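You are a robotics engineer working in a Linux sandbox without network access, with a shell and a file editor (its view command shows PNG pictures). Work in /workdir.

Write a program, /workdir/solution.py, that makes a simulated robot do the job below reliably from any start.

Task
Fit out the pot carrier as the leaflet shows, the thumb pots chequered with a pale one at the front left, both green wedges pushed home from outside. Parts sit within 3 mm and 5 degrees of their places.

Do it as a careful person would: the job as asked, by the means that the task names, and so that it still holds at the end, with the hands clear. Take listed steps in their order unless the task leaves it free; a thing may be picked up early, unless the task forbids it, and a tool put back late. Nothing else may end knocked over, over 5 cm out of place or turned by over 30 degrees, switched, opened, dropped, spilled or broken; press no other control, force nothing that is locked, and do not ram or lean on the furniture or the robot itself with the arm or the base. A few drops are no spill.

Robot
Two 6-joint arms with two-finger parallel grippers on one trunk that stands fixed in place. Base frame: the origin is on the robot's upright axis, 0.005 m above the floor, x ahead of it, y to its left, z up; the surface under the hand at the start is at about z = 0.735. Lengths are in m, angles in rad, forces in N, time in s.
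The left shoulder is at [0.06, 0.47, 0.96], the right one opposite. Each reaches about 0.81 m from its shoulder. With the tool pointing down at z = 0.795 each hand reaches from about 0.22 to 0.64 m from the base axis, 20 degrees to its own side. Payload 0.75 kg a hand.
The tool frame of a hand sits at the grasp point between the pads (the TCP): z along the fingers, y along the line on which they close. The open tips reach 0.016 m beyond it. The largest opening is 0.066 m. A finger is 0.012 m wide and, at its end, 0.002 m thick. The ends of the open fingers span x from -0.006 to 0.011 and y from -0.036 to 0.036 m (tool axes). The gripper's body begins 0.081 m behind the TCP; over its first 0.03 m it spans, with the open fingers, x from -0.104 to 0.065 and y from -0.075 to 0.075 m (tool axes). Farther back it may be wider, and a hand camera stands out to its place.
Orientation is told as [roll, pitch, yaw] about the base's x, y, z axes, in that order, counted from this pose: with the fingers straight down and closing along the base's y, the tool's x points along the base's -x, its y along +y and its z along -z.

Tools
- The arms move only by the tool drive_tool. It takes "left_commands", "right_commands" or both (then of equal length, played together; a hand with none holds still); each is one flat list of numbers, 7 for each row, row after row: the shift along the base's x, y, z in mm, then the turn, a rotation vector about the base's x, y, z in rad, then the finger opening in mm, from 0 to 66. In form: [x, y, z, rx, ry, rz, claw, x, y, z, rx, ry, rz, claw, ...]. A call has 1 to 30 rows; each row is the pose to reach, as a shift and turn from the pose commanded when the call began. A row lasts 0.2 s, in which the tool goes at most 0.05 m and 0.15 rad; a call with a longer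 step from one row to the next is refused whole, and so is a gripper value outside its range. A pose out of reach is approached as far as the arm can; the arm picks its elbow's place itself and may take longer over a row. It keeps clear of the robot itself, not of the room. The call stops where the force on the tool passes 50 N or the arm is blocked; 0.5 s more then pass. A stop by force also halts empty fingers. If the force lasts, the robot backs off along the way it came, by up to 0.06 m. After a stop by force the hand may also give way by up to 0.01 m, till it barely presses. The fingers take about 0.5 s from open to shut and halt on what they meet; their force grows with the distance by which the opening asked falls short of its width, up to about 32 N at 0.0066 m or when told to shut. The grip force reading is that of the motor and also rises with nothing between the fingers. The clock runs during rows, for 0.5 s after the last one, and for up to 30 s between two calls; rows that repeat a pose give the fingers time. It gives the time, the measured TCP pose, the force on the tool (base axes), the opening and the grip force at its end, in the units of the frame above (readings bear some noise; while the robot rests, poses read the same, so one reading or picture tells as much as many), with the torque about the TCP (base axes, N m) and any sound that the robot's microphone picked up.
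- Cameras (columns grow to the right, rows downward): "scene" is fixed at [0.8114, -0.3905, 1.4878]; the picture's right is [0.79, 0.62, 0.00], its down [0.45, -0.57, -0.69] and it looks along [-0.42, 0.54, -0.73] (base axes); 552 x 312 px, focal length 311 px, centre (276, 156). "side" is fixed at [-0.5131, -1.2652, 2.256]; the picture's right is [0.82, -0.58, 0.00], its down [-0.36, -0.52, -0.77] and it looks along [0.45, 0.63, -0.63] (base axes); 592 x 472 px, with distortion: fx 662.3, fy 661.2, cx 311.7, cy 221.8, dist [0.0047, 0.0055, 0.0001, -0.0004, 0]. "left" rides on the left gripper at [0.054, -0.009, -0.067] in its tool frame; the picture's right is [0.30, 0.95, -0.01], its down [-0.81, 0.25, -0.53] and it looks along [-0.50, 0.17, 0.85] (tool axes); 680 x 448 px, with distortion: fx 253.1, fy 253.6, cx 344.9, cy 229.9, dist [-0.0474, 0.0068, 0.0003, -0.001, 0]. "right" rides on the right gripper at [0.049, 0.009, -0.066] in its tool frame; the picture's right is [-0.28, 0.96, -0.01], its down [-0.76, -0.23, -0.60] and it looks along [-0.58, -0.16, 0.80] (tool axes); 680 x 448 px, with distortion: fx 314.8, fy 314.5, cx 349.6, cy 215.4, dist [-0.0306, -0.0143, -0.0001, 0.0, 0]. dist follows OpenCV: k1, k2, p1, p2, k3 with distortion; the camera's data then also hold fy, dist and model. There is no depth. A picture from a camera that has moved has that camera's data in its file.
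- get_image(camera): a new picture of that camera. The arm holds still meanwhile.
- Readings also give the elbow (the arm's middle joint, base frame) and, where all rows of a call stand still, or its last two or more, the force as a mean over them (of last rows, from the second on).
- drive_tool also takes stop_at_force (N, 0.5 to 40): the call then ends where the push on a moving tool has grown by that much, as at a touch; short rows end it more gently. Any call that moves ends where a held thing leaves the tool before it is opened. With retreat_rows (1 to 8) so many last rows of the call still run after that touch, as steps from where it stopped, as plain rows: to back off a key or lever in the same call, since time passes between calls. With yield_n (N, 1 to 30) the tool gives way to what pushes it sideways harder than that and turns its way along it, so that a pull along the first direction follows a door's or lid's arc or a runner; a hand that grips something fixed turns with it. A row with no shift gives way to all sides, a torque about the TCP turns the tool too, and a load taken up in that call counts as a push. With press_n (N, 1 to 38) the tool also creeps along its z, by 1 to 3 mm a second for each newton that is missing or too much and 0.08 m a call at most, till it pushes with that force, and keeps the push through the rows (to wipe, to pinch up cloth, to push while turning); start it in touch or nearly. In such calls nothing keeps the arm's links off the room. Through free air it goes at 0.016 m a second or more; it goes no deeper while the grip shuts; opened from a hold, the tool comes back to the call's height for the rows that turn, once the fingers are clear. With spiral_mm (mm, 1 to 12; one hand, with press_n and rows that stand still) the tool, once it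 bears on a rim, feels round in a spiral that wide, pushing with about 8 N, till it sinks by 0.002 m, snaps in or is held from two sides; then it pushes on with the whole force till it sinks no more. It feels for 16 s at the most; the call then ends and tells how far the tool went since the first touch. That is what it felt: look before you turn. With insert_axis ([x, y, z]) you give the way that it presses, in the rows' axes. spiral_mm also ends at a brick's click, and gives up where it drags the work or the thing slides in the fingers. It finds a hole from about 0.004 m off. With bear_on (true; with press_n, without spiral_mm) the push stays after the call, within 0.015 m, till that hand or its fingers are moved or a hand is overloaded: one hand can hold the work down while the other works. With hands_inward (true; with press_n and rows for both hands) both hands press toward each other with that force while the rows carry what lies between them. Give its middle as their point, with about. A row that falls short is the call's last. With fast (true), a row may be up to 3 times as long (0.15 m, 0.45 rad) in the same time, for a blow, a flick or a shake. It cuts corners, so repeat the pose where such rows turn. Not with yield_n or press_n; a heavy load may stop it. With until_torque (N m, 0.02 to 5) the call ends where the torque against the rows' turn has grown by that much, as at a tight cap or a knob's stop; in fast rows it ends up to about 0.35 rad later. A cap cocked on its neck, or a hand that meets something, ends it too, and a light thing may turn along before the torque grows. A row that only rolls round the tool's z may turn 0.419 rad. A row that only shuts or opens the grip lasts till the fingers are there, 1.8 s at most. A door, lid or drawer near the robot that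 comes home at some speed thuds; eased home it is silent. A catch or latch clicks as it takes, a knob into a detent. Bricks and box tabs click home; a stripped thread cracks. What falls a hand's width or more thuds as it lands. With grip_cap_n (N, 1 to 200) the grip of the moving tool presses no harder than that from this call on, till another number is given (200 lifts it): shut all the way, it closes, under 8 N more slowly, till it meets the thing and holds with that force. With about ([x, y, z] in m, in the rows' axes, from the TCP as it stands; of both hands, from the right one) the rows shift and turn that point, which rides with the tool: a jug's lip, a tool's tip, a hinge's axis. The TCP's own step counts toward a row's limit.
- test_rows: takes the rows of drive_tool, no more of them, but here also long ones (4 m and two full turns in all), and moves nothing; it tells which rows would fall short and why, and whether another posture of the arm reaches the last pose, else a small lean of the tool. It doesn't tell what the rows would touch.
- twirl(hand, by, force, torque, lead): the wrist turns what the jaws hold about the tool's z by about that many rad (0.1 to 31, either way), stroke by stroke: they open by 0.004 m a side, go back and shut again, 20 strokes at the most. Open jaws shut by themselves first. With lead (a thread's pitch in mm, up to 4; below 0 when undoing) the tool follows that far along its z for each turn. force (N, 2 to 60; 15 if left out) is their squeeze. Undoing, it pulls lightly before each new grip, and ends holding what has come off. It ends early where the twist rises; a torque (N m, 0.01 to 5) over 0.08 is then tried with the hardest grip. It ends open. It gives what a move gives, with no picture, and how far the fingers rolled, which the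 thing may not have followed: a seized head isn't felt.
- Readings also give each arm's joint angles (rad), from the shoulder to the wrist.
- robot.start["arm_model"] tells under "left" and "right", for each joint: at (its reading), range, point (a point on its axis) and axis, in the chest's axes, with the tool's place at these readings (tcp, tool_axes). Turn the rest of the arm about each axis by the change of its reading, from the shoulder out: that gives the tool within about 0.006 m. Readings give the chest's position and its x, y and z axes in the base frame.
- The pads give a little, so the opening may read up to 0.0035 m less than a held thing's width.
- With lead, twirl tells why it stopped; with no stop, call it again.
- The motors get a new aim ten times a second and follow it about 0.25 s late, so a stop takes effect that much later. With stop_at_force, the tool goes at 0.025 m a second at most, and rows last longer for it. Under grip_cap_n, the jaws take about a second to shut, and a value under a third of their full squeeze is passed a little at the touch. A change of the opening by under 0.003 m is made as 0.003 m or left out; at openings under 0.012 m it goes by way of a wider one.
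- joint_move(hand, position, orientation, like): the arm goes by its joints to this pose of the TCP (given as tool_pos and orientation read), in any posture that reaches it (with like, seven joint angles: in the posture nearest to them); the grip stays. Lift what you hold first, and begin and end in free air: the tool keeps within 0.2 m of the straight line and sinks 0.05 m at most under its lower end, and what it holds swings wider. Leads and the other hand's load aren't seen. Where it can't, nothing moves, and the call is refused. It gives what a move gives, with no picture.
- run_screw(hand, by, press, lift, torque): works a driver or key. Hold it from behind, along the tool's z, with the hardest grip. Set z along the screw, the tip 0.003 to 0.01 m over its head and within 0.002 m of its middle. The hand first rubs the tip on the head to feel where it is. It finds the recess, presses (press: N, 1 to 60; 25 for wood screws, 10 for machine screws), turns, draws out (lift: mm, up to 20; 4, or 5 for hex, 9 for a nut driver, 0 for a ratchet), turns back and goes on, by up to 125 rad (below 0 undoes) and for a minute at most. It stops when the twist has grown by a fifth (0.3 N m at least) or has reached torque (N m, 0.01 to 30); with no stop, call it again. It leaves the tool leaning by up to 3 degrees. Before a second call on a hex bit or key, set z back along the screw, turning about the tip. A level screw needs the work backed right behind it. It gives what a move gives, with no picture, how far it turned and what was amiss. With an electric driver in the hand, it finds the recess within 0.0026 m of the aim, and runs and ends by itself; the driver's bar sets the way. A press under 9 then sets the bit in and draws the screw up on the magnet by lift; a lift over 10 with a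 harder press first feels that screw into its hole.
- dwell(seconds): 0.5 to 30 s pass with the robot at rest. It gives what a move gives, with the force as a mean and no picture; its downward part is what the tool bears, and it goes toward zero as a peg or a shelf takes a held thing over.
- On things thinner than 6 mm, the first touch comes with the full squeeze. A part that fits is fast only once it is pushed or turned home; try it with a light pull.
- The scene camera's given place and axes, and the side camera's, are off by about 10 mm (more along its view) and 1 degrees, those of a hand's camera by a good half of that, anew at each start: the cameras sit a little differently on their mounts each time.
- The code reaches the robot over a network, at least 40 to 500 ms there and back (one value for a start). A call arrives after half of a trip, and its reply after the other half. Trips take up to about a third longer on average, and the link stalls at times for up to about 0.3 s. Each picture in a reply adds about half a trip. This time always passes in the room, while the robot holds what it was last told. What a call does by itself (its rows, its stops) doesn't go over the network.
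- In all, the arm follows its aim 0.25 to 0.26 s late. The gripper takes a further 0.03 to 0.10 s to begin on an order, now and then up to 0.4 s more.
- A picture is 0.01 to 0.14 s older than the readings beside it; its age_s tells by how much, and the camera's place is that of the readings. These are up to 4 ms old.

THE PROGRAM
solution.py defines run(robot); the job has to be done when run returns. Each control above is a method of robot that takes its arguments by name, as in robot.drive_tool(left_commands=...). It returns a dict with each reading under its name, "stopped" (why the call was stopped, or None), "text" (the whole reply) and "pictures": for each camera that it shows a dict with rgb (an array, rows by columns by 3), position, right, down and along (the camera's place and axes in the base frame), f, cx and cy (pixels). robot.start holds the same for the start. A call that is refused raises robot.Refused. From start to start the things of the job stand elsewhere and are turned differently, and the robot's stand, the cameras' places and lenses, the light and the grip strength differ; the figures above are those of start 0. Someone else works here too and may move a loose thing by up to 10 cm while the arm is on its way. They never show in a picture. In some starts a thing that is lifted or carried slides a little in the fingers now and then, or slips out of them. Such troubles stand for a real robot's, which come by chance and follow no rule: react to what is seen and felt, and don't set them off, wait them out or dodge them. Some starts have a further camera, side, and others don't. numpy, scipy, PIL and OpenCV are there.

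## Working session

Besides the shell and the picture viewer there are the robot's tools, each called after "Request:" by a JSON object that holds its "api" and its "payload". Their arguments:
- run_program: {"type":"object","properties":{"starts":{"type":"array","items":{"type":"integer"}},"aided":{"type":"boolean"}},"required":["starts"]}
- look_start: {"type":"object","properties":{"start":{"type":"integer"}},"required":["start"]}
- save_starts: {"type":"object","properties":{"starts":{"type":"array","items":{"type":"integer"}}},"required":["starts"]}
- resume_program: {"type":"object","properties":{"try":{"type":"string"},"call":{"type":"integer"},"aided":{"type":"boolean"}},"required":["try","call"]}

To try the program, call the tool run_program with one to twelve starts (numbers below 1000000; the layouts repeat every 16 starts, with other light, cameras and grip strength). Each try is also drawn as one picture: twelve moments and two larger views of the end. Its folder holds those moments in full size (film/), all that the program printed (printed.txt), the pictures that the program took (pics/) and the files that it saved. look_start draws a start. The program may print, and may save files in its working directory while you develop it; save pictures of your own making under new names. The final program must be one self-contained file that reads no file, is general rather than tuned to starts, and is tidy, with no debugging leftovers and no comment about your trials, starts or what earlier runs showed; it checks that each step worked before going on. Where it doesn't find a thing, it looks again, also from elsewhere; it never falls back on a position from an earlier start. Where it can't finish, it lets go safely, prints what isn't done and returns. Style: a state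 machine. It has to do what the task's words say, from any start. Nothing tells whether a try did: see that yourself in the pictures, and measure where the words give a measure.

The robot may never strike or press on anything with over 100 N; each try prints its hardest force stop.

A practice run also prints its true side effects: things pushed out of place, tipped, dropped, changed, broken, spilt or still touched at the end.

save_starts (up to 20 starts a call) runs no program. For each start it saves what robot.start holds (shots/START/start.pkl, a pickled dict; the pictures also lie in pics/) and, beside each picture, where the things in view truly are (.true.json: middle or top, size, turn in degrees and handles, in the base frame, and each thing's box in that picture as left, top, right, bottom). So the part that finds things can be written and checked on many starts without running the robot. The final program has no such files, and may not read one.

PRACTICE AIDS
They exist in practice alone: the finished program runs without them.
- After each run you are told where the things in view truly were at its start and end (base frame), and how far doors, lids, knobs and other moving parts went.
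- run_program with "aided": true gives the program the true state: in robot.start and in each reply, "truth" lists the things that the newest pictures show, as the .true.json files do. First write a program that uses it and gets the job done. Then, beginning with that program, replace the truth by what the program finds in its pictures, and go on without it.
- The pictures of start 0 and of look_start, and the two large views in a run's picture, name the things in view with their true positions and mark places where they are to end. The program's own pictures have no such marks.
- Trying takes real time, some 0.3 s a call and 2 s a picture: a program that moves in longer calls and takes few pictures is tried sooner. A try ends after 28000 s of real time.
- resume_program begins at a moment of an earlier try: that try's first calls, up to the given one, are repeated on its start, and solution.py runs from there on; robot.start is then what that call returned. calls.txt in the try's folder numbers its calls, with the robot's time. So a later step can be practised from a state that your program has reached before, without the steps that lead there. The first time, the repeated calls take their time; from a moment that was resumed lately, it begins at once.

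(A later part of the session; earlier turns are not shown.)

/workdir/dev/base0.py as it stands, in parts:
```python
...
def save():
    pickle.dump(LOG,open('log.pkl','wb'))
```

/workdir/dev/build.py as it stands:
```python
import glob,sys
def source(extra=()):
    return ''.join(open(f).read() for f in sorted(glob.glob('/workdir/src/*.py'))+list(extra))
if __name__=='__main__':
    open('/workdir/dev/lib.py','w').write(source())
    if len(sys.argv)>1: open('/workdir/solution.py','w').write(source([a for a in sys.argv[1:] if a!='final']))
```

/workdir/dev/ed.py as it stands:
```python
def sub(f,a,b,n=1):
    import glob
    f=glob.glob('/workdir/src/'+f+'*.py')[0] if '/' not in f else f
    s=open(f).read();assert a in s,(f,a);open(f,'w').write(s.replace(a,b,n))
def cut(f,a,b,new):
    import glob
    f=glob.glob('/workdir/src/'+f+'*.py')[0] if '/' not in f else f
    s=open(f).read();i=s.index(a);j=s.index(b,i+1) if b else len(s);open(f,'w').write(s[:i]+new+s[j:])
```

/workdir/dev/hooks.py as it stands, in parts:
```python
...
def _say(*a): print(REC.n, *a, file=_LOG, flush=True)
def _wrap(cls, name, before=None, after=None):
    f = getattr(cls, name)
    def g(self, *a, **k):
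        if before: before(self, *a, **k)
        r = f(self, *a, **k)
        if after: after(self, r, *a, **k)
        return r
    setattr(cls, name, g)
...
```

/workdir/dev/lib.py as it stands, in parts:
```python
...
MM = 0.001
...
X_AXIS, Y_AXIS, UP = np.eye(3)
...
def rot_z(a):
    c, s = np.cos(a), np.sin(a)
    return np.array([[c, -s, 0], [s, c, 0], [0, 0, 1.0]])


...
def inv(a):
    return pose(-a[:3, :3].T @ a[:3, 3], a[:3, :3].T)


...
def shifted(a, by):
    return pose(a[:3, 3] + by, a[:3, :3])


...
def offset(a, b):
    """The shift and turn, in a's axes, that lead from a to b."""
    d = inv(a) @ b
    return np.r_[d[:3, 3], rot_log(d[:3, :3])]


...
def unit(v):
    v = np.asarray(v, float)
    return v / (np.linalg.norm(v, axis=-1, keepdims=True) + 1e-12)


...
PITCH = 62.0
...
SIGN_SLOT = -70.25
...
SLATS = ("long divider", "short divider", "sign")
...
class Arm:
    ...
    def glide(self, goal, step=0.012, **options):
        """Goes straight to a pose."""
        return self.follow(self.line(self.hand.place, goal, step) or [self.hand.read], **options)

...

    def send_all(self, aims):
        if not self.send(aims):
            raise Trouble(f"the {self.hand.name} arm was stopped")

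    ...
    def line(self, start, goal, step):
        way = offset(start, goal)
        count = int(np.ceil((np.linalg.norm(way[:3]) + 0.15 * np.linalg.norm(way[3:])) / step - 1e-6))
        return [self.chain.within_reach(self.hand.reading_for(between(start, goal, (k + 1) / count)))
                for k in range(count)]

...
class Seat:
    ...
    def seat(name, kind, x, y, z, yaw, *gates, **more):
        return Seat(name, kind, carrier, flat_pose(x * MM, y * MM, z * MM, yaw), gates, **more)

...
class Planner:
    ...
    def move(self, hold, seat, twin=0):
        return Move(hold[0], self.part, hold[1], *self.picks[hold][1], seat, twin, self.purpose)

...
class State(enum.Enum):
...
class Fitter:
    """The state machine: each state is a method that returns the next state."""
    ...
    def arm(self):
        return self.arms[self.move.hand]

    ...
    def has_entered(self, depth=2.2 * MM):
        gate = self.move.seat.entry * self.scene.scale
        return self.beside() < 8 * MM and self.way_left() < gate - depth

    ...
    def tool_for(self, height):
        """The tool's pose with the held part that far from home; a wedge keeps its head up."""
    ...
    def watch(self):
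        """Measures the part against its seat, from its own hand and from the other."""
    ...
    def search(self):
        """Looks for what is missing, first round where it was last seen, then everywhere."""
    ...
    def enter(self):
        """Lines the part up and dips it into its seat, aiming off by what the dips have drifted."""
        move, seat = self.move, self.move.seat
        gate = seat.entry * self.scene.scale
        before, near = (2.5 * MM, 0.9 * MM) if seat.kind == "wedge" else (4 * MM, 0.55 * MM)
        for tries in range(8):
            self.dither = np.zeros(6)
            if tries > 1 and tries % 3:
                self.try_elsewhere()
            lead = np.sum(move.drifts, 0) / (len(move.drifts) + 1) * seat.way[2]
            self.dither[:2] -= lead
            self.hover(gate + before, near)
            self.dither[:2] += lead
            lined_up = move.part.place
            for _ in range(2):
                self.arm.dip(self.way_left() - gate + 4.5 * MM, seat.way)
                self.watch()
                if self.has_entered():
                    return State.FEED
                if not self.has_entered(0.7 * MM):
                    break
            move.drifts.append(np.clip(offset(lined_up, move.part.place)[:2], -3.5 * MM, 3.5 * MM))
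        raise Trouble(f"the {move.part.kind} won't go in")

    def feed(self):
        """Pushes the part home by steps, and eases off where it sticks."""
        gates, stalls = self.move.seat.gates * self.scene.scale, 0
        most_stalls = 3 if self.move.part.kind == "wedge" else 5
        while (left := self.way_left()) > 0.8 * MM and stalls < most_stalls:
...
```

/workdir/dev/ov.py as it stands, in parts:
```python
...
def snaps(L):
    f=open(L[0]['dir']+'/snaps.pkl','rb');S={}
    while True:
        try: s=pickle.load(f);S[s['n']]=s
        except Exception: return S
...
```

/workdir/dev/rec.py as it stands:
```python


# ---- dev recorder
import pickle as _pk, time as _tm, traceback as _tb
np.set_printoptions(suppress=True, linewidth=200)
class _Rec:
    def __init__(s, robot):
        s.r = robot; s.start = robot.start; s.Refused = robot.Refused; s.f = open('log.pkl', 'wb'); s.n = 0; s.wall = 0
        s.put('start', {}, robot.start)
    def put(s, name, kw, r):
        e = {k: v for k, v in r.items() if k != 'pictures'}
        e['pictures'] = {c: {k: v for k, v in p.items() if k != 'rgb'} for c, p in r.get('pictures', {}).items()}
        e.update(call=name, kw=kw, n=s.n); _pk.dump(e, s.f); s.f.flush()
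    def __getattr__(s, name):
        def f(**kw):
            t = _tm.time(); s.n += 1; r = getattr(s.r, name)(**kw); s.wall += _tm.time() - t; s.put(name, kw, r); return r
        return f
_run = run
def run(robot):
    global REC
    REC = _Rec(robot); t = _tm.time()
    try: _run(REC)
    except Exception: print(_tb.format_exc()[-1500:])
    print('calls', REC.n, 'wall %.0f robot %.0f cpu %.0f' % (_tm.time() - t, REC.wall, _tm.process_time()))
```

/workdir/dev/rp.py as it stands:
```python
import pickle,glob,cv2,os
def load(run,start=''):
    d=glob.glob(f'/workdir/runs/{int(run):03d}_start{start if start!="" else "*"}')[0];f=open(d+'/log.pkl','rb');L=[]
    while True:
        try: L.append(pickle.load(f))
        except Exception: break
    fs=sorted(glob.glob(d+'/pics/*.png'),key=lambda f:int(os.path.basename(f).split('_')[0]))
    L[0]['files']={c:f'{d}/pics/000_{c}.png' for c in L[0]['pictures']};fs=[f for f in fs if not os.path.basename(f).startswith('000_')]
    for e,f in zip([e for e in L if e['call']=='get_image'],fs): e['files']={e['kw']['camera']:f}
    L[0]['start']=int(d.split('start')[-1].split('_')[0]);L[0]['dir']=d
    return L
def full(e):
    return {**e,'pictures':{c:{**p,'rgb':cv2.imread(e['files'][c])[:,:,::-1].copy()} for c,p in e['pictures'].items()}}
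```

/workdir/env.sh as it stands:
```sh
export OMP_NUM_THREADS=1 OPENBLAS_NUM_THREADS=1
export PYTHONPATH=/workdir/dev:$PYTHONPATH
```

Request:
{"api": "run_program", "payload": {"starts": [105,106,109,111,112,113,114,115], "aided": true}}

```text
start 105: the program ran to its end; ended at 1594 s after 897 calls; force stops 0; side effects: none; picture: runs/026_start105/film.png
truly, at the start (base frame, m): pot carrier middle [0.506, 0.103, 0.815], turned -89.0 degrees; long divider middle [0.646, 0.45, 0.756], turned 76.0 degrees; black sign middle [0.346, 0.428, 0.772], turned -95.0 degrees; short divider middle [0.612, 0.252, 0.756], turned -77.0 degrees; short divider middle [0.442, 0.471, 0.756], turned -112.0 degrees; short divider middle [0.524, 0.422, 0.756], turned 94.0 degrees; pale thumb pot middle [0.343, -0.118, 0.774], turned -105.0 degrees; dark thumb pot middle [0.641, -0.016, 0.774], turned -103.0 degrees; dark thumb pot middle [0.414, -0.083, 0.774], turned -118.0 degrees; pale thumb pot middle [0.402, -0.174, 0.774], turned 76.0 degrees; pale thumb pot middle [0.523, -0.07, 0.774], turned 43.0 degrees; dark thumb pot middle [0.51, -0.147, 0.774], turned -85.0 degrees; dark thumb pot middle [0.312, 0.011, 0.774], turned -149.0 degrees; pale thumb pot middle [0.631, -0.136, 0.774], turned -109.0 degrees; carrier handle middle [0.405, 0.149, 0.748], turned 88.0 degrees; locking wedge middle [0.347, 0.279, 0.746], turned 111.0 degrees
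truly, at the end (base frame, m): pot carrier middle [0.503, 0.123, 0.815], turned -87.0 degrees; long divider middle [0.508, 0.123, 0.763], turned -87.0 degrees; black sign middle [0.443, 0.12, 0.775], turned -88.0 degrees; short divider middle [0.505, 0.18, 0.763], turned 3.0 degrees; short divider middle [0.508, 0.123, 0.763], turned 3.0 degrees; short divider middle [0.511, 0.065, 0.763], turned 3.0 degrees; pale thumb pot middle [0.473, 0.209, 0.781], turned 92.0 degrees; dark thumb pot middle [0.484, 0.035, 0.781], turned 93.0 degrees; dark thumb pot middle [0.477, 0.15, 0.781], turned -88.0 degrees; pale thumb pot middle [0.536, 0.152, 0.781], turned -86.0 degrees; pale thumb pot middle [0.54, 0.038, 0.781], turned 93.0 degrees; dark thumb pot middle [0.538, 0.096, 0.781], turned -87.0 degrees; dark thumb pot middle [0.534, 0.21, 0.781], turned 92.0 degrees; pale thumb pot middle [0.481, 0.093, 0.781], turned 93.0 degrees; carrier handle middle [0.508, 0.123, 0.863], turned -88.0 degrees; locking wedge middle [0.513, -0.001, 0.873], turned 93.0 degrees
The pot carrier is fitted out.
calls 897 wall 1485 robot 1265 cpu 175

start 106: the program ran to its end; ended at 1442 s after 837 calls; force stops 0; side effects: none; picture: runs/026_start106/film.png
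truly, at the start (base frame, m): pot carrier middle [0.489, 0.146, 0.826], turned -85.0 degrees; long divider middle [0.425, 0.364, 0.768], turned 2.0 degrees; black sign middle [0.258, 0.428, 0.78], turned -88.0 degrees; short divider middle [0.429, 0.487, 0.764], turned -81.0 degrees; short divider middle [0.29, 0.561, 0.764], turned 34.0 degrees; short divider middle [0.539, 0.303, 0.764], turned 175.0 degrees; pale thumb pot middle [0.446, -0.215, 0.783], turned -73.0 degrees; dark thumb pot middle [0.319, -0.152, 0.783], turned -69.0 degrees; dark thumb pot middle [0.524, -0.035, 0.783], turned 6.0 degrees; pale thumb pot middle [0.345, -0.087, 0.783], turned -131.0 degrees; pale thumb pot middle [0.445, -0.073, 0.783], turned -69.0 degrees; dark thumb pot middle [0.274, -0.075, 0.783], turned -99.0 degrees; dark thumb pot middle [0.407, -0.137, 0.783], turned -125.0 degrees; pale thumb pot middle [0.634, -0.118, 0.783], turned -45.0 degrees; carrier handle middle [0.323, 0.157, 0.755], turned -86.0 degrees; locking wedge middle [0.264, 0.176, 0.753], turned -121.0 degrees
truly, at the end (base frame, m): pot carrier middle [0.491, 0.14, 0.826], turned -84.0 degrees; long divider middle [0.496, 0.14, 0.772], turned -84.0 degrees; black sign middle [0.426, 0.133, 0.784], turned -84.0 degrees; short divider middle [0.497, 0.139, 0.772], turned 6.0 degrees; short divider middle [0.491, 0.2, 0.772], turned 6.0 degrees; short divider middle [0.502, 0.078, 0.772], turned 6.0 degrees; pale thumb pot middle [0.523, 0.174, 0.791], turned -85.0 degrees; dark thumb pot middle [0.53, 0.112, 0.791], turned 95.0 degrees; dark thumb pot middle [0.475, 0.045, 0.791], turned -85.0 degrees; pale thumb pot middle [0.456, 0.228, 0.791], turned -84.0 degrees; pale thumb pot middle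 [0.47, 0.106, 0.791], turned 96.0 degrees; dark thumb pot middle [0.517, 0.235, 0.791], turned 95.0 degrees; dark thumb pot middle [0.461, 0.168, 0.791], turned -85.0 degrees; pale thumb pot middle [0.536, 0.051, 0.791], turned -85.0 degrees; carrier handle middle [0.496, 0.141, 0.878], turned 96.0 degrees; locking wedge middle [0.509, 0.008, 0.889], turned 95.0 degrees
The pot carrier is fitted out.
calls 837 wall 1337 robot 1156 cpu 133

start 109: the program ran to its end; ended at 1642 s after 1038 calls; force stops 0; side effects: none; picture: runs/026_start109/film.png
truly, at the start (base frame, m): pot carrier middle [0.442, 0.177, 0.823], turned -90.0 degrees; long divider middle [0.44, 0.575, 0.761], turned 8.0 degrees; black sign middle [0.273, 0.483, 0.777], turned -94.0 degrees; short divider middle [0.287, 0.319, 0.761], turned -98.0 degrees; short divider middle [0.577, 0.341, 0.761], turned 107.0 degrees; short divider middle [0.443, 0.538, 0.765], turned -4.0 degrees; pale thumb pot middle [0.326, -0.1, 0.78], turned -6.0 degrees; dark thumb pot middle [0.265, -0.158, 0.78], turned -100.0 degrees; dark thumb pot middle [0.286, -0.044, 0.78], turned -75.0 degrees; pale thumb pot middle [0.356, -0.017, 0.78], turned -100.0 degrees; pale thumb pot middle [0.441, -0.055, 0.78], turned 15.0 degrees; dark thumb pot middle [0.569, 0.013, 0.78], turned -118.0 degrees; dark thumb pot middle [0.54, -0.133, 0.78], turned -80.0 degrees; pale thumb pot middle [0.515, -0.065, 0.78], turned -78.0 degrees; carrier handle middle [0.328, 0.212, 0.752], turned -93.0 degrees; locking wedge middle [0.269, 0.219, 0.751], turned -120.0 degrees
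truly, at the end (base frame, m): pot carrier middle [0.438, 0.176, 0.823], turned -90.0 degrees; long divider middle [0.443, 0.176, 0.769], turned 90.0 degrees; black sign middle [0.374, 0.175, 0.781], turned -90.0 degrees; short divider middle [0.443, 0.236, 0.769], turned 1.0 degrees; short divider middle [0.443, 0.176, 0.769], turned -180.0 degrees; short divider middle [0.443, 0.115, 0.769], turned -180.0 degrees; pale thumb pot middle [0.413, 0.266, 0.787], turned 91.0 degrees; dark thumb pot middle [0.413, 0.205, 0.787], turned -90.0 degrees; dark thumb pot middle [0.471, 0.266, 0.787], turned 90.0 degrees; pale thumb pot middle [0.473, 0.086, 0.787], turned -90.0 degrees; pale thumb pot middle [0.473, 0.206, 0.787], turned -90.0 degrees; dark thumb pot middle [0.413, 0.084, 0.787], turned 90.0 degrees; dark thumb pot middle [0.474, 0.146, 0.787], turned -90.0 degrees; pale thumb pot middle [0.412, 0.145, 0.787], turned 90.0 degrees; carrier handle middle [0.443, 0.177, 0.874], turned -90.0 degrees; locking wedge middle [0.443, 0.045, 0.884], turned 90.0 degrees
carry: the sign has slid in the fingers
carry: the sign has slid in the fingers
enter: the sign won't go in
grip: the pot has moved
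approach: the pot is no longer where it was
enter: the wedge has slid in the fingers
The pot carrier is fitted out.
calls 1038 wall 1581 robot 1374 cpu 160

start 111: the program ran to its end; ended at 1506 s after 911 calls; force stops 0; side effects: none; picture: runs/026_start111/film.png
truly, at the start (base frame, m): pot carrier middle [0.452, 0.135, 0.816], turned -94.0 degrees; long divider middle [0.574, 0.419, 0.757], turned -110.0 degrees; black sign middle [0.305, 0.464, 0.773], turned -96.0 degrees; short divider middle [0.566, 0.122, 0.757], turned -93.0 degrees; short divider middle [0.266, 0.255, 0.757], turned -100.0 degrees; short divider middle [0.352, 0.571, 0.757], turned 128.0 degrees; pale thumb pot middle [0.261, -0.087, 0.775], turned -114.0 degrees; dark thumb pot middle [0.422, -0.135, 0.775], turned -149.0 degrees; dark thumb pot middle [0.398, -0.075, 0.775], turned -152.0 degrees; pale thumb pot middle [0.336, -0.154, 0.775], turned -95.0 degrees; pale thumb pot middle [0.474, -0.054, 0.775], turned -111.0 degrees; dark thumb pot middle [0.245, 0.005, 0.775], turned -96.0 degrees; dark thumb pot middle [0.533, -0.159, 0.775], turned -87.0 degrees; pale thumb pot middle [0.589, -0.079, 0.775], turned 64.0 degrees; carrier handle middle [0.338, 0.17, 0.749], turned -94.0 degrees; locking wedge middle [0.299, 0.19, 0.747], turned -74.0 degrees
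truly, at the end (base frame, m): pot carrier middle [0.452, 0.132, 0.816], turned -94.0 degrees; long divider middle [0.456, 0.131, 0.764], turned 86.0 degrees; black sign middle [0.391, 0.136, 0.776], turned 86.0 degrees; short divider middle [0.453, 0.074, 0.764], turned -4.0 degrees; short divider middle [0.457, 0.131, 0.764], turned -4.0 degrees; short divider middle [0.461, 0.189, 0.764], turned -4.0 degrees; pale thumb pot middle [0.433, 0.22, 0.782], turned 85.0 degrees; dark thumb pot middle [0.43, 0.162, 0.782], turned -94.0 degrees; dark thumb pot middle [0.484, 0.1, 0.782], turned 86.0 degrees; pale thumb pot middle [0.487, 0.158, 0.782], turned 86.0 degrees; pale thumb pot middle [0.426, 0.104, 0.782], turned -94.0 degrees; dark thumb pot middle [0.492, 0.216, 0.782], turned 86.0 degrees; dark thumb pot middle [0.423, 0.046, 0.782], turned -94.0 degrees; pale thumb pot middle [0.479, 0.044, 0.782], turned 86.0 degrees; carrier handle middle [0.456, 0.132, 0.865], turned -93.0 degrees; locking wedge middle [0.465, 0.258, 0.874], turned -96.0 degrees
enter: the sign won't go in
grip: the pot has moved
approach: the pot is no longer where it was
carry: the arm doesn't bring the pot to its place
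carry: the arm doesn't bring the pot to its place
The pot carrier is fitted out.
calls 911 wall 1420 robot 1238 cpu 136

start 112: the program ran to its end; ended at 1436 s after 747 calls; force stops 0; side effects: none; picture: runs/026_start112/film.png
truly, at the start (base frame, m): pot carrier middle [0.472, 0.152, 0.812], turned -90.0 degrees; long divider middle [0.451, 0.384, 0.754], turned 1.0 degrees; black sign middle [0.284, 0.447, 0.766], turned -89.0 degrees; short divider middle [0.332, 0.482, 0.75], turned 118.0 degrees; short divider middle [0.634, 0.538, 0.75], turned -79.0 degrees; short divider middle [0.595, 0.262, 0.75], turned -81.0 degrees; pale thumb pot middle [0.291, -0.017, 0.769], turned -68.0 degrees; dark thumb pot middle [0.57, -0.071, 0.769], turned -164.0 degrees; dark thumb pot middle [0.403, -0.127, 0.769], turned -84.0 degrees; pale thumb pot middle [0.407, -0.048, 0.769], turned -67.0 degrees; pale thumb pot middle [0.475, -0.122, 0.769], turned -89.0 degrees; dark thumb pot middle [0.474, -0.028, 0.769], turned -89.0 degrees; dark thumb pot middle [0.61, -0.156, 0.769], turned -42.0 degrees; pale thumb pot middle [0.318, -0.135, 0.769], turned 77.0 degrees; carrier handle middle [0.359, 0.172, 0.741], turned -86.0 degrees; locking wedge middle [0.291, 0.239, 0.739], turned -98.0 degrees
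truly, at the end (base frame, m): pot carrier middle [0.472, 0.146, 0.812], turned -89.0 degrees; long divider middle [0.477, 0.146, 0.758], turned -89.0 degrees; black sign middle [0.408, 0.145, 0.77], turned -89.0 degrees; short divider middle [0.476, 0.146, 0.758], turned 1.0 degrees; short divider middle [0.478, 0.085, 0.758], turned -179.0 degrees; short divider middle [0.476, 0.206, 0.758], turned 1.0 degrees; pale thumb pot middle [0.445, 0.236, 0.776], turned 91.0 degrees; dark thumb pot middle [0.449, 0.054, 0.776], turned -89.0 degrees; dark thumb pot middle [0.506, 0.237, 0.776], turned 91.0 degrees; pale thumb pot middle [0.447, 0.114, 0.776], turned -89.0 degrees; pale thumb pot middle [0.508, 0.055, 0.776], turned -89.0 degrees; dark thumb pot middle [0.447, 0.176, 0.776], turned -89.0 degrees; dark thumb pot middle [0.509, 0.116, 0.776], turned -89.0 degrees; pale thumb pot middle [0.507, 0.176, 0.776], turned -88.0 degrees; carrier handle middle [0.477, 0.145, 0.863], turned -89.0 degrees; locking wedge middle [0.479, 0.015, 0.873], turned 91.0 degrees
The pot carrier is fitted out.
calls 747 wall 1280 robot 1123 cpu 115

start 113: the program ran to its end; ended at 1741 s after 1032 calls; force stops 0; side effects: none; picture: runs/026_start113/film.png
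truly, at the start (base frame, m): pot carrier middle [0.541, 0.16, 0.811], turned -91.0 degrees; long divider middle [0.548, 0.395, 0.755], turned -5.0 degrees; black sign middle [0.389, 0.477, 0.767], turned -95.0 degrees; short divider middle [0.675, 0.356, 0.751], turned -8.0 degrees; short divider middle [0.759, 0.444, 0.751], turned 170.0 degrees; short divider middle [0.645, 0.495, 0.751], turned -77.0 degrees; pale thumb pot middle [0.542, -0.193, 0.769], turned -88.0 degrees; dark thumb pot middle [0.338, -0.078, 0.769], turned -103.0 degrees; dark thumb pot middle [0.472, -0.163, 0.769], turned -90.0 degrees; pale thumb pot middle [0.476, -0.069, 0.769], turned -109.0 degrees; pale thumb pot middle [0.528, -0.017, 0.769], turned -1.0 degrees; dark thumb pot middle [0.393, 0.0, 0.769], turned 68.0 degrees; dark thumb pot middle [0.591, -0.088, 0.769], turned -96.0 degrees; pale thumb pot middle [0.641, -0.003, 0.769], turned -86.0 degrees; carrier handle middle [0.429, 0.205, 0.742], turned -92.0 degrees; locking wedge middle [0.516, 0.352, 0.741], turned -83.0 degrees
truly, at the end (base frame, m): pot carrier middle [0.513, 0.177, 0.811], turned -92.0 degrees; long divider middle [0.518, 0.176, 0.759], turned -92.0 degrees; black sign middle [0.451, 0.179, 0.771], turned 88.0 degrees; short divider middle [0.517, 0.176, 0.759], turned -2.0 degrees; short divider middle [0.515, 0.117, 0.759], turned 178.0 degrees; short divider middle [0.52, 0.235, 0.759], turned 178.0 degrees; pale thumb pot middle [0.492, 0.267, 0.777], turned 86.0 degrees; dark thumb pot middle [0.488, 0.208, 0.777], turned 87.0 degrees; dark thumb pot middle [0.546, 0.145, 0.777], turned -94.0 degrees; pale thumb pot middle [0.547, 0.206, 0.777], turned -93.0 degrees; pale thumb pot middle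 [0.487, 0.148, 0.777], turned 86.0 degrees; dark thumb pot middle [0.552, 0.264, 0.777], turned -94.0 degrees; dark thumb pot middle [0.484, 0.089, 0.777], turned -94.0 degrees; pale thumb pot middle [0.542, 0.086, 0.777], turned -94.0 degrees; carrier handle middle [0.517, 0.176, 0.861], turned -92.0 degrees; locking wedge middle [0.511, 0.049, 0.871], turned 88.0 degrees
The pot carrier is fitted out.
calls 1032 wall 1707 robot 1450 cpu 215

start 114: the program ran to its end; ended at 1089 s after 693 calls; force stops 0; side effects: none; picture: runs/026_start114/film.png
truly, at the start (base frame, m): pot carrier middle [0.471, 0.221, 0.825], turned -118.0 degrees; long divider middle [0.45, 0.425, 0.767], turned -7.0 degrees; black sign middle [0.294, 0.512, 0.78], turned -97.0 degrees; short divider middle [0.393, 0.476, 0.766], turned 176.0 degrees; short divider middle [0.615, 0.488, 0.763], turned -145.0 degrees; short divider middle [0.381, 0.587, 0.763], turned 114.0 degrees; pale thumb pot middle [0.554, -0.124, 0.782], turned -104.0 degrees; dark thumb pot middle [0.244, -0.094, 0.782], turned -140.0 degrees; dark thumb pot middle [0.347, -0.032, 0.782], turned -96.0 degrees; pale thumb pot middle [0.327, -0.11, 0.782], turned 168.0 degrees; pale thumb pot middle [0.409, -0.037, 0.782], turned -98.0 degrees; dark thumb pot middle [0.351, 0.036, 0.782], turned -110.0 degrees; dark thumb pot middle [0.246, 0.006, 0.782], turned -74.0 degrees; pale thumb pot middle [0.517, 0.051, 0.782], turned -83.0 degrees; carrier handle middle [0.325, 0.226, 0.754], turned -99.0 degrees; locking wedge middle [0.267, 0.285, 0.753], turned -94.0 degrees
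truly, at the end (base frame, m): pot carrier middle [0.471, 0.221, 0.825], turned -118.0 degrees; long divider middle [0.475, 0.219, 0.771], turned 62.0 degrees; black sign middle [0.414, 0.251, 0.784], turned -117.0 degrees; short divider middle [0.504, 0.272, 0.771], turned 152.0 degrees; short divider middle [0.476, 0.218, 0.771], turned 152.0 degrees; short divider middle [0.447, 0.165, 0.771], turned -28.0 degrees; pale thumb pot middle [0.46, 0.124, 0.79], turned -118.0 degrees; dark thumb pot middle [0.489, 0.177, 0.79], turned -118.0 degrees; dark thumb pot middle [0.545, 0.285, 0.79], turned 61.0 degrees; pale thumb pot middle [0.518, 0.231, 0.79], turned -118.0 degrees; pale thumb pot middle [0.492, 0.314, 0.79], turned 63.0 degrees; dark thumb pot middle [0.405, 0.153, 0.79], turned 61.0 degrees; dark thumb pot middle [0.464, 0.26, 0.79], turned -118.0 degrees; pale thumb pot middle [0.435, 0.206, 0.79], turned -118.0 degrees; carrier handle middle [0.476, 0.22, 0.877], turned 62.0 degrees; locking wedge middle [0.414, 0.102, 0.887], turned 62.0 degrees
The pot carrier is fitted out.
calls 693 wall 1079 robot 920 cpu 111

start 115: the program ran to its end; ended at 1449 s after 932 calls; force stops 0; side effects: none; picture: runs/026_start115/film.png
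truly, at the start (base frame, m): pot carrier middle [0.5, 0.206, 0.815], turned 77.0 degrees; long divider middle [0.456, 0.4, 0.756], turned -7.0 degrees; black sign middle [0.3, 0.487, 0.769], turned -97.0 degrees; short divider middle [0.461, 0.445, 0.756], turned -7.0 degrees; short divider middle [0.532, 0.526, 0.752], turned -95.0 degrees; short divider middle [0.348, 0.59, 0.752], turned 60.0 degrees; pale thumb pot middle [0.278, -0.003, 0.771], turned -102.0 degrees; dark thumb pot middle [0.242, -0.129, 0.771], turned -70.0 degrees; dark thumb pot middle [0.354, -0.117, 0.771], turned 132.0 degrees; pale thumb pot middle [0.52, -0.094, 0.771], turned -116.0 degrees; pale thumb pot middle [0.416, 0.02, 0.771], turned -85.0 degrees; dark thumb pot middle [0.438, -0.108, 0.771], turned -112.0 degrees; dark thumb pot middle [0.354, -0.018, 0.771], turned -102.0 degrees; pale thumb pot middle [0.515, -0.178, 0.771], turned -109.0 degrees; carrier handle middle [0.356, 0.206, 0.743], turned -107.0 degrees; locking wedge middle [0.289, 0.331, 0.741], turned -84.0 degrees
truly, at the end (base frame, m): pot carrier middle [0.499, 0.203, 0.815], turned 78.0 degrees; long divider middle [0.494, 0.203, 0.76], turned -102.0 degrees; black sign middle [0.562, 0.19, 0.773], turned 78.0 degrees; short divider middle [0.494, 0.203, 0.76], turned -12.0 degrees; short divider middle [0.481, 0.143, 0.76], turned 168.0 degrees; short divider middle [0.507, 0.264, 0.76], turned -11.0 degrees; pale thumb pot middle [0.506, 0.106, 0.779], turned -102.0 degrees; dark thumb pot middle [0.519, 0.167, 0.779], turned -102.0 degrees; dark thumb pot middle [0.471, 0.24, 0.779], turned -102.0 degrees; pale thumb pot middle [0.482, 0.301, 0.779], turned -102.0 degrees; pale thumb pot middle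 [0.457, 0.18, 0.779], turned -101.0 degrees; dark thumb pot middle [0.543, 0.288, 0.779], turned -102.0 degrees; dark thumb pot middle [0.445, 0.118, 0.779], turned -102.0 degrees; pale thumb pot middle [0.531, 0.226, 0.779], turned -102.0 degrees; carrier handle middle [0.494, 0.204, 0.867], turned -102.0 degrees; locking wedge middle [0.467, 0.073, 0.878], turned 79.0 degrees
enter: the sign won't go in
The pot carrier is fitted out.
calls 932 wall 1421 robot 1249 cpu 129
```

```bash
cd /workdir && . env.sh; python3 dev/score.py 26; cat > dev/seg.sh <<'E'
# seg.sh run start pattern : compact trace of the moves whose PICK line matches
awk -v p="$3" '/ PICK /{f=($0~p)} f' /workdir/runs/$(printf %03d $1)_start$2/trace.txt | sed -e 's/ car [0-9].*//' -e 's/ ca[lr0-9,/!]* / /' -e 's/  look//' -e 's/ cpu .*//' -e 's/ gap .*//' -e 's/-0\.0/0/g' -e 's/\b0\.0\b/0/g' -e 's/\b0\././g'
E
for s in 111 115; do bash dev/seg.sh 26 $s "PICK sign" | awk '/ENTER/{f=1} NR==1||f' | sed 's/ in\[.*//' | head -34; done
```

```text
105 lo 0.3/0 sh 0.6/0 si 0.7/1 ha 0.9/1 we 0.7/0 pa 2.3/1 da 1.4/1
106 lo 1.0/0 sh 1.8/0 si 1.1/0 ha 1.0/0 we 1.5/1 pa 1.8/1 da 2.0/1
109 lo 0.7/0 sh 0.8/1 si 0.5/0 ha 1.5/0 we 0.4/0 pa 1.3/1 da 1.8/0
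111 lo 0.9/0 sh 0.5/0 si 0.6/0 ha 1.1/1 we 2.4/2 pa 1.6/1 da 1.0/0
112 lo 0.6/0 sh 1.2/0 si 0.6/0 ha 0.7/0 we 0.4/0 pa 1.0/1 da 1.3/0
113 lo 1.3/0 sh 1.2/0 si 0.8/0 ha 0.5/0 we 1.0/0 pa 1.8/2 da 2.0/2
114 lo 0.8/0 sh 1.1/0 si 1.0/1 ha 1.4/0 we 1.4/0 pa 1.7/1 da 1.5/1
115 lo 0.7/0 sh 0.8/1 si 0.8/0 ha 0.5/0 we 0.6/1 pa 1.8/1 da 1.2/0
224 PICK sign -> sign left at [.311 .466 .746] x 0 tilt 20 slack 0 open 30
249 ENTER
255  l sil95/92,r98/130 [.5 -.7 32.2 | 0 .1 .2]
258  l sil94/92,r96/130 [-.6 -.1 32.2 | -.1 .3 .2]
261  l sil94/92,r95/128 [.5 .8 29.1 | 0 0 .1]
266  l sil95/92,r98/130 [-.4 -.5 33.9 | 0 -.1 -.3]
269  l sil94/92,r91/127 [-.3 -.2 28.9 | .1 -.1 -.3]
272  l sil94/92,r94/129 [-.5 -1.1 31.9 | -.2 0 -.6]
275  l sil93/92,r95/125 [-.3 -1.0 28.9 | -.1 -.1 -.6]
279  l sil95/92,r98/130 [-.1 -.9 33.1 | -.2 .2 .1]
282  l sil94/92,r94/128 [.8 -.1 28.9 | -.1 0 0]
288  l sil95/92,r96/130 [-.8 -.3 34.4 | .1 -.3 .5]
291  l sil95/93,r94/128 [-.4 .1 28.9 | .3 -.2 .7]
298  l sil95/92,r91/129 [-.4 .5 34.0 | 0 .1 .1]
301  l sil94/92,r98/127 [-.3 .5 28.6 | .1 .1 .2]
307  l sil94/91,r97/129 [-.7 -.6 34.0 | 0 .1 .1]
310  l sil94/91,r96/120 [.2 .2 28.5 | .2 .2 .1]
314  l sil94/91,r98/129 [1.2 .6 32.8 | -.2 .1 -.8]
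317  l sil94/91,r98/129 [.6 -.3 33.3 | -.1 .1 -.7]
320  l sil93/91,r96/127 [1.7 .9 29.2 | .1 0 -.8]
320 TROUBLE the sign won't go in
320 RECOVER
325  l si94/91 [4.0 1.9 170.4 | .1 0 0]
325 CARRY
327  l si92/91 [1.4 .8 173.6 | .2 -.3 -.2]
332  l sil93/91,r98/125 [-1.2 -1.0 51.4 | .1 -.1 -.4]
332 ENTER
336  l sil95/91,r97/123 [0 -.4 33.3 | -.1 .1 -.4]
339  l sil93/91,r92/109 [0 -.5 24.9 | -.1 0 -.6]
339 FEED
342  l sil96/91,r97/89 [.7 -.2 10.7 | -.2 .1 -.1]
345  l sil96/91,r98/75 [.5 -.3 .3 | -.2 .2 -.2]
345 RELEASE
348 CHECK
259 PICK sign -> sign left at [.303 .489 .74 ] x 0 tilt 30 slack 0 open 30
279 ENTER
283  l sil87/260,r93/108 [1.0 .2 35.3 | .2 .4 -.2]
288  l sil91/260,r98/108 [-.3 2.6 36.7 | .7 .1 .1]
292  l sil91/260,r97/108 [-.2 1.2 36.5 | .2 -.1 .3]
295  l sil88/260,r95/108 [-.1 .6 35.7 | .3 .4 0]
298  l sil88/260,r94/107 [.2 1.6 31.0 | .5 .1 0]
302  l sil89/260,r95/108 [.1 .9 35.5 | .3 .2 -.1]
306  l sil88/260,r93/108 [.6 .2 35.7 | .1 .1 -.1]
309  l sil88/260,r92/108 [.6 -.2 35.7 | 0 .3 -.1]
312  l sil88/260,r92/107 [.8 1.6 30.7 | .4 -.4 .1]
318  l sil86/260,r92/108 [.6 -.6 35.9 | .3 .1 -.3]
321  l sil88/260,r91/108 [.2 -1.5 33.4 | -.1 -.1 -.4]
324  l sil91/260,r89/108 [.8 -1.1 32.1 | -.2 -.3 -.1]
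327  l sil90/260,r93/108 [0 -.4 35.5 | 0 .2 -.1]
330  l sil89/260,r95/107 [.7 1.0 30.8 | .5 -.1 0]
337  l sil89/260,r95/108 [-1.6 .7 35.6 | .2 .1 .5]
340  l sil87/260,r90/108 [-.6 0 34.4 | .1 .2 .2]
343  l sil90/260,r96/107 [-.2 1.0 30.7 | .2 -.2 .5]
349  l sil87/260,r90/109 [.4 .2 35.3 | .1 -.5 0]
352  l sil89/260,r81/109 [-.5 -2.4 32.9 | -.5 -.2 0]
356  l sil89/260,r89/108 [-.3 -.8 35.1 | .3 .3 .2]
359  l sil92/260,r97/107 [.3 .6 30.8 | .6 -.1 .2]
366  l sil87/260,r93/108 [.1 .6 34.7 | .1 .1 .1]
370  l sil89/260,r91/109 [-.3 -.8 35.4 | .1 -.1 .1]
373  l sil91/260,r98/108 [.1 .1 31.9 | .3 -.3 .4]
379  l sil90/260,r95/109 [-.2 .3 36.7 | .2 .2 -.5]
382  l sil87/260,r88/108 [.5 -1.7 33.0 | -.3 0 -.6]
385  l sil87/260,r95/108 [-.1 .2 37.0 | .4 .3 -.6]
388  l sil89/260,r93/107 [.8 1.3 31.0 | .6 .1 -.5]
388 TROUBLE the sign won't go in
388 RECOVER
392  l si91/260 [3.7 5.3 172.8 | 1.1 -.9 -.6]
392 CARRY
```

```bash
cd /workdir && . env.sh && cat dev/ov.py | head -40; python3 dev/ov.py 26 111 309,310,338,339 4 2 sign
```

```text
# ov.py run start n[p][,n...] [zoom] [cols] [kind]: pictures with the believed edges; with kind, cropped round the nearest such body
from tr import *
import rp
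def snaps(L):
    f=open(L[0]['dir']+'/snaps.pkl','rb');S={}
    while True:
        try: s=pickle.load(f);S[s['n']]=s
        except Exception: return S
if __name__=='__main__':
  L=rp.load(sys.argv[1],sys.argv[2]);S=snaps(L);ims=[];z=float(sys.argv[4]) if len(sys.argv)>4 else 1
  for a in sys.argv[3].split(','):
    n=min(S,key=lambda k:abs(k-int(a.rstrip('p'))));e=[e for e in L if e['n']==n][0];c=e['kw']['camera'];p=Picture(rp.full(e)['pictures'][c]);s=S[n];F=[]
    sh=[Shape(SOLIDS[k],inv(s['camera'])@T,s['scale']) for k,T,_ in s['bodies']];fi=[(x,0) for T,g in s['hands'].values() for x in finger_shapes(inv(s['camera'])@T,g)]
    for (k,T,seen),me in zip(s['bodies'],sh):
        if a[-1]!='p': F.append((EdgeFit(p,SOLIDS[k],me.place,s['scale'],[(x,0) for x in sh if x is not me]+fi),(0,0,255) if k=='carrier' else (255,0,0) if seen else (255,255,0)))
    im=draw(p,F,z)
    if len(sys.argv)>6:
        me=min([x for x,b in zip(sh,s['bodies']) if b[0].startswith(sys.argv[6])],key=lambda x:min(np.linalg.norm(x.middle-(inv(s['camera'])@T)[:3,3]) for T,g in s['hands'].values()))
        u=(p.size-p.project(me.middle))*z;x,y=np.clip(u-(170,150),0,np.array(im.shape[1::-1])-(340,300)).astype(int);im=im[y:y+300,x:x+340].copy()
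    cv2.putText(im,str(n)+c[0],(3,15),0,.5,(255,255,0));ims.append(im)
  grid(ims,int(sys.argv[5]) if len(sys.argv)>5 else 2)
```

View /workdir/v/a.png

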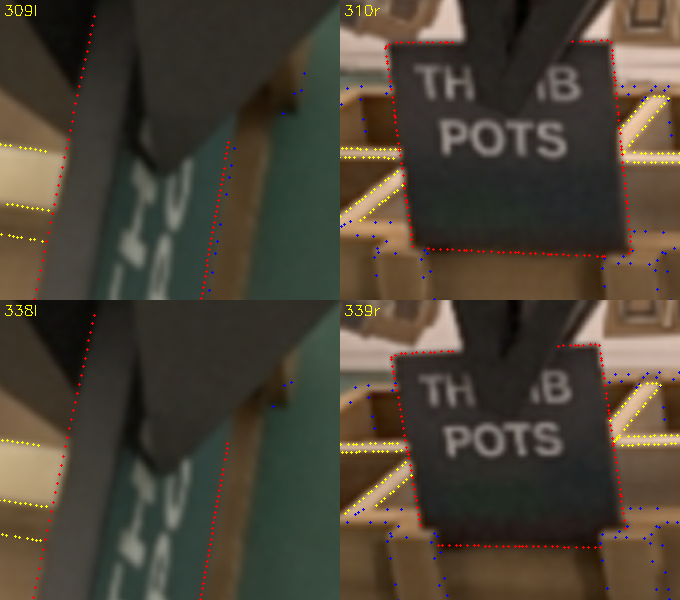

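```bash
cd /workdir/dev && . ../env.sh && sed -n '/^def carrier_solid/,/^def long/p' ../src/b_parts.py | head -30; cat > signdip.py <<'E'
import glob,re,sys,numpy as np,cv2
from rp import load
kind=sys.argv[1];rows=[]
for d in sorted(glob.glob('/workdir/runs/0*_start*')):
    r,s=d.split('/')[-1].split('_start')
    if int(r)<18 or not s.isdigit(): continue
    L=None;on=False;st=None;cur=[]
    for l in open(d+'/trace.txt'):
        t=l.split()
        if t[1]=='PICK': on=bool(re.search(kind+r' -> [a-z ]*'+kind,l));hand=re.search(r'(left|right) at',l)[1]
        if t[1].isupper() and t[1]!='NOTE':
            if st=='ENTER' and on and cur:
                if t[1]=='FEED': cur[-1][-1]=1
                rows+=cur
            st=t[1];cur=[]
        if on and st=='ENTER' and t[1]=='look' and ' in[' in l:
            L=L or load(r,s);n=int(t[0]);dr=[e for e in L[:n+1] if e['call']=='drive_tool'];k=[len(list(e['kw'].values())[0])//7 for e in dr[-2:]]
            v=[float(x) for x in re.search(r' \[(.*?)\]',l)[1].replace('|','').split()]
            if k[1]==2:
                if k[0]==2 and cur: cur.pop()
                cur.append([int(r),int(s),hand=='left',*v,0])
R=np.array(rows,float);np.save('/tmp/dips.npy',R)
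h=27 if kind=='sign' else 14
X=R[:,3]-h*np.radians(R[:,7]);Y=R[:,4]+h*np.radians(R[:,6])
for name,m in (('old',R[:,0]<25),('new',R[:,0]>=25)): print(name,m.sum(),'dips',R[m,-1].sum(),'in')
im=np.full((500,1000,3),255,np.uint8)
for k in (0,1):
    for g in range(-3,4): cv2.line(im,(k*500+250+g*70,0),(k*500+250+g*70,500),(200,200,200) if g else (0,0,0));cv2.line(im,(k*500,250+g*70),(k*500+500,250+g*70),(200,200,200) if g else (0,0,0))
for x,y,r in zip(X,Y,R): cv2.circle(im,(int((r[0]>=25)*500+250+np.clip(x,-3.5,3.5)*70),int(250-np.clip(y,-3.5,3.5)*70)),4,(0,160,0) if r[-1] else (0,0,255),-1 if r[2] else 1)
cv2.imwrite('/workdir/v/a.png',im)
E
python3 signdip.py sign; grep -n "^def offset" -A5 ../src/a_geom.py
```

```text
def carrier_solid():
    """x runs along the carrier, and the sign's holder is on the front, at -y."""
    quarter = [
        box(0, POST_IN, 62.1, 67.4, FLOOR, RIM),
        box(124.1, POST_IN, 0, 62.1, FLOOR, RIM),
        box(4.75, PITCH - 4.75, 58.2, 62.1, FLOOR, RIM),
        box(PITCH + 4.75, 124.1, 58.2, 62.1, FLOOR, RIM),
        box(120.2, 124.1, 4.75, 58.2, FLOOR, RIM),
        box(POST_IN, POST_OUT, 4.7, 10, 136.4, 147.3),
    ]
    end = [
        box(POST_IN, POST_OUT, -15.8, 15.8, 0, SHOULDER_TOP),
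        box(POST_IN, POST_OUT, -10, 10, SHOULDER_TOP, 136.4),
        box(POST_IN, POST_OUT, -10, 10, 147.3, 154.4) + layer(131.4, 137.4, -8, 8, TENON_TOP),
        box(30.9, 39, -73.1, -67.4, 0, RIM),
        box(25.1, 39, -76.9, -73.1, 0, RIM),
    ]
    bottom = box(-POST_IN, POST_IN, -67.4, 67.4, 0, FLOOR)
    return Solid([bottom] + mirrored(mirrored(quarter, 1) + end, 0))


def long_divider_solid():
old 199 dips 43.0 in
new 52 dips 13.0 in
88:def offset(a, b):
89-    """The shift and turn, in a's axes, that lead from a to b."""
90-    d = inv(a) @ b
91-    return np.r_[d[:3, 3], rot_log(d[:3, :3])]
92-
93-
```

View /workdir/v/a.png

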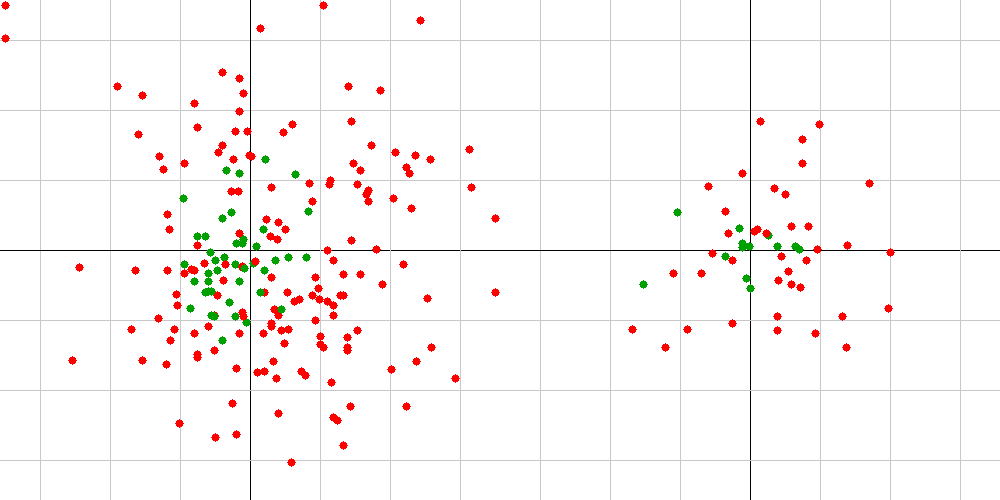

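```bash
cd /workdir/dev && . ../env.sh && cat > signdip2.py <<'E'
import glob,re,sys,cv2
from ov import *
kind=sys.argv[1];rows=[]
for d in sorted(glob.glob('/workdir/runs/0*_start*')):
    r,s=d.split('/')[-1].split('_start')
    if int(r)<int(sys.argv[2]) or not s.isdigit(): continue
    L=None;on=False;st=None;cur=[]
    for l in open(d+'/trace.txt'):
        t=l.split()
        if t[1]=='PICK': on=bool(re.search(kind+r' -> [a-z ]*'+kind,l)) and 'open 66' not in l;hand=re.search(r'(left|right) at',l)[1]
        if 'NOTE aside' in l: on=False
        if t[1].isupper() and t[1]!='NOTE':
            if st=='ENTER' and on and cur:
                if t[1]=='FEED': cur[-1][-1]=1
                rows+=cur
            st=t[1];cur=[]
        if on and st=='ENTER' and t[1]=='look' and ' in[' in l:
            if L is None: L=rp.load(r,s);S=snaps(L)
            n=int(t[0]);dr=[e for e in L[:n+1] if e['call']=='drive_tool'];k=[len(list(e['kw'].values())[0])//7 for e in dr[-2:]]
            if k[1]==2:
                sn=S[n];H=sn['hands'][hand][0];C=[b[1] for b in sn['bodies'] if b[0]=='carrier'][0];P=min((b[1] for b in sn['bodies'] if b[0]==kind),key=lambda P:np.linalg.norm((P-H)[:3,3]))
                Q=inv(C)@P;homes={'sign':[(0,SIGN_SLOT)],'short divider':[(x,0) for x in (-PITCH,0,PITCH)]}.get(kind,[(0,0)])
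                e=min((Q[:2,3]/MM-np.array(h)*sn['scale'] for h in homes),key=np.linalg.norm);w=C[:3,:2]@e
                hy=unit(H[:3,1]*(1,1,0));hx=np.cross(hy,-UP)
                if k[0]==2 and cur: cur.pop()
                cur.append([int(r),int(s),*e,w@hx,w@hy,len(cur),0])
R=np.array(rows,float);ok=R[:,-1]>0
print(len(R),'dips',ok.sum(),'in; by try',[ '%d/%d'%(ok[R[:,6]==k].sum(),(R[:,6]==k).sum()) for k in range(8)])
for name,c in (('carrier',2),('hand',4)): print(name,'all',np.median(R[:,c:c+2],0).round(2),R[:,c:c+2].std(0).round(2),'in',np.median(R[ok,c:c+2],0).round(2),R[ok,c:c+2].std(0).round(2))
im=np.full((400,800,3),255,np.uint8)
for k in (0,1):
    for g in range(-3,4): cv2.line(im,(k*400+200+g*60,0),(k*400+200+g*60,400),(200,200,200) if g else (0,0,0));cv2.line(im,(k*400,200+g*60),(k*400+400,200+g*60),(200,200,200) if g else (0,0,0))
    for r in R: x,y=np.clip(r[2+2*k:4+2*k],-3.2,3.2);cv2.circle(im,(int(k*400+200+x*60),int(200-y*60)),3,(0,160,0) if r[-1] else (0,0,255),-1)
cv2.imwrite('/workdir/v/a.png',im)
E
for k in "long divider" "short divider" handle sign; do echo $k; python3 signdip2.py "$k" 18; done
```

```text
long divider
88 dips 55 in; by try ['36/56', '11/19', '5/8', '2/3', '0/1', '1/1', '0/0', '0/0']
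carrier all [0.25 0.28] [0.64 0.71] in [0.16 0.08] [0.33 0.38]
hand all [-0.27  0.38] [0.59 0.65] in [-0.16  0.08] [0.34 0.38]
short divider
309 dips 154 in; by try ['75/157', '47/82', '16/35', '10/18', '2/8', '2/6', '2/3', '0/0']
carrier all [0.44 0.46] [0.72 0.85] in [0.24 0.07] [0.35 0.4 ]
hand all [-0.13  0.1 ] [0.96 0.86] in [-0.13  0.06] [0.39 0.38]
handle
49 dips 47 in; by try ['45/47', '2/2', '0/0', '0/0', '0/0', '0/0', '0/0', '0/0']
carrier all [-0.09 -0.05] [0.41 0.34] in [-0.09 -0.06] [0.4  0.31]
hand all [-0.12  0.06] [0.41 0.34] in [-0.12  0.06] [0.39 0.32]
sign
159 dips 46 in; by try ['21/53', '12/32', '2/20', '5/18', '2/13', '3/11', '0/8', '1/4']
carrier all [0.47 0.58] [1.28 1.  ] in [0.16 0.23] [0.47 0.51]
hand all [-0.11  0.31] [1.35 1.13] in [-0.19  0.19] [0.46 0.54]
```

View /workdir/v/a.png

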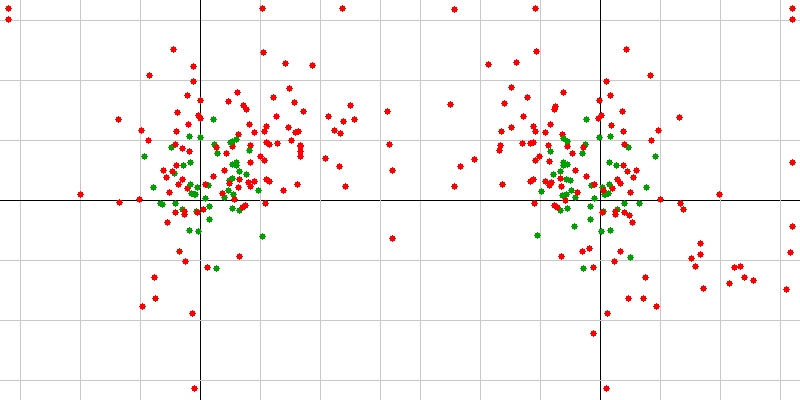

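```bash
cd /workdir && . env.sh && cp -r src dev/src_run026 && python3 - <<'E'
from ed import *
sub('f_','''    def send_all(self''','''    def rub(self, shift):
        """Keeps the push of a dip and feels round in a widening spiral, about a shifted middle."""
        turns, middle = np.linspace(0, 3.5, 29), shifted(self.aim, shift * (1, 1, 0))
        self.send_all([shifted(middle, rot_z(2 * np.pi * turn)[:, 0] * (0.8 + 0.6 * turn) * MM)
                       for turn in turns] + [middle])

    def send_all(self''')
sub('i_','''            move.drifts.append(np.clip(offset(lined_up, move.part.place)[:2], -3.5 * MM, 3.5 * MM))
''','''            move.drifts.append(np.clip(offset(lined_up, move.part.place)[:2], -3.5 * MM, 3.5 * MM))
            if seat.kind in SLATS:
                self.arm.rub((self.tool_for(gate) @ move.part.local - move.part.place)[:3, 3])
                self.watch()
                if self.has_entered():
                    return State.FEED
''')
E
cat > dev/x_rub.py <<'E'

# ---- dev: enter each part several times
_steps = leaflet_steps
def leaflet_steps(c):
    s = _steps(c); return [s[k] for k in (0, 1, 4)]
_feed = Fitter.feed
def _feed2(s):
    s.seat.again = getattr(s.seat, 'again', 0) + 1
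    if s.seat.again > {'sign': 7, 'short divider': 3}.get(s.seat.kind, 1): return _feed(s)
    _say('FEED again')
    s.arm.glide(s.tool_for(s.seat.entry + 0.012), touching=True); s.move.drifts = []; s.watch()
    return State.ENTER
Fitter.feed = _feed2
E
cat >> dev/hooks.py <<'E'
_wrap(Arm, 'rub', before=lambda s, *a: _say('  rub'))
_wrap(Arm, 'dip', before=lambda s, *a: _say('  dip'))
E
grep -n "^SLATS" src/*.py; python3 dev/build.py;python3 dev/build.py dev/hooks.py dev/x_rub.py dev/rec.py
```

```text
src/e_search.py:7:SLATS = ("long divider", "short divider", "sign")
```

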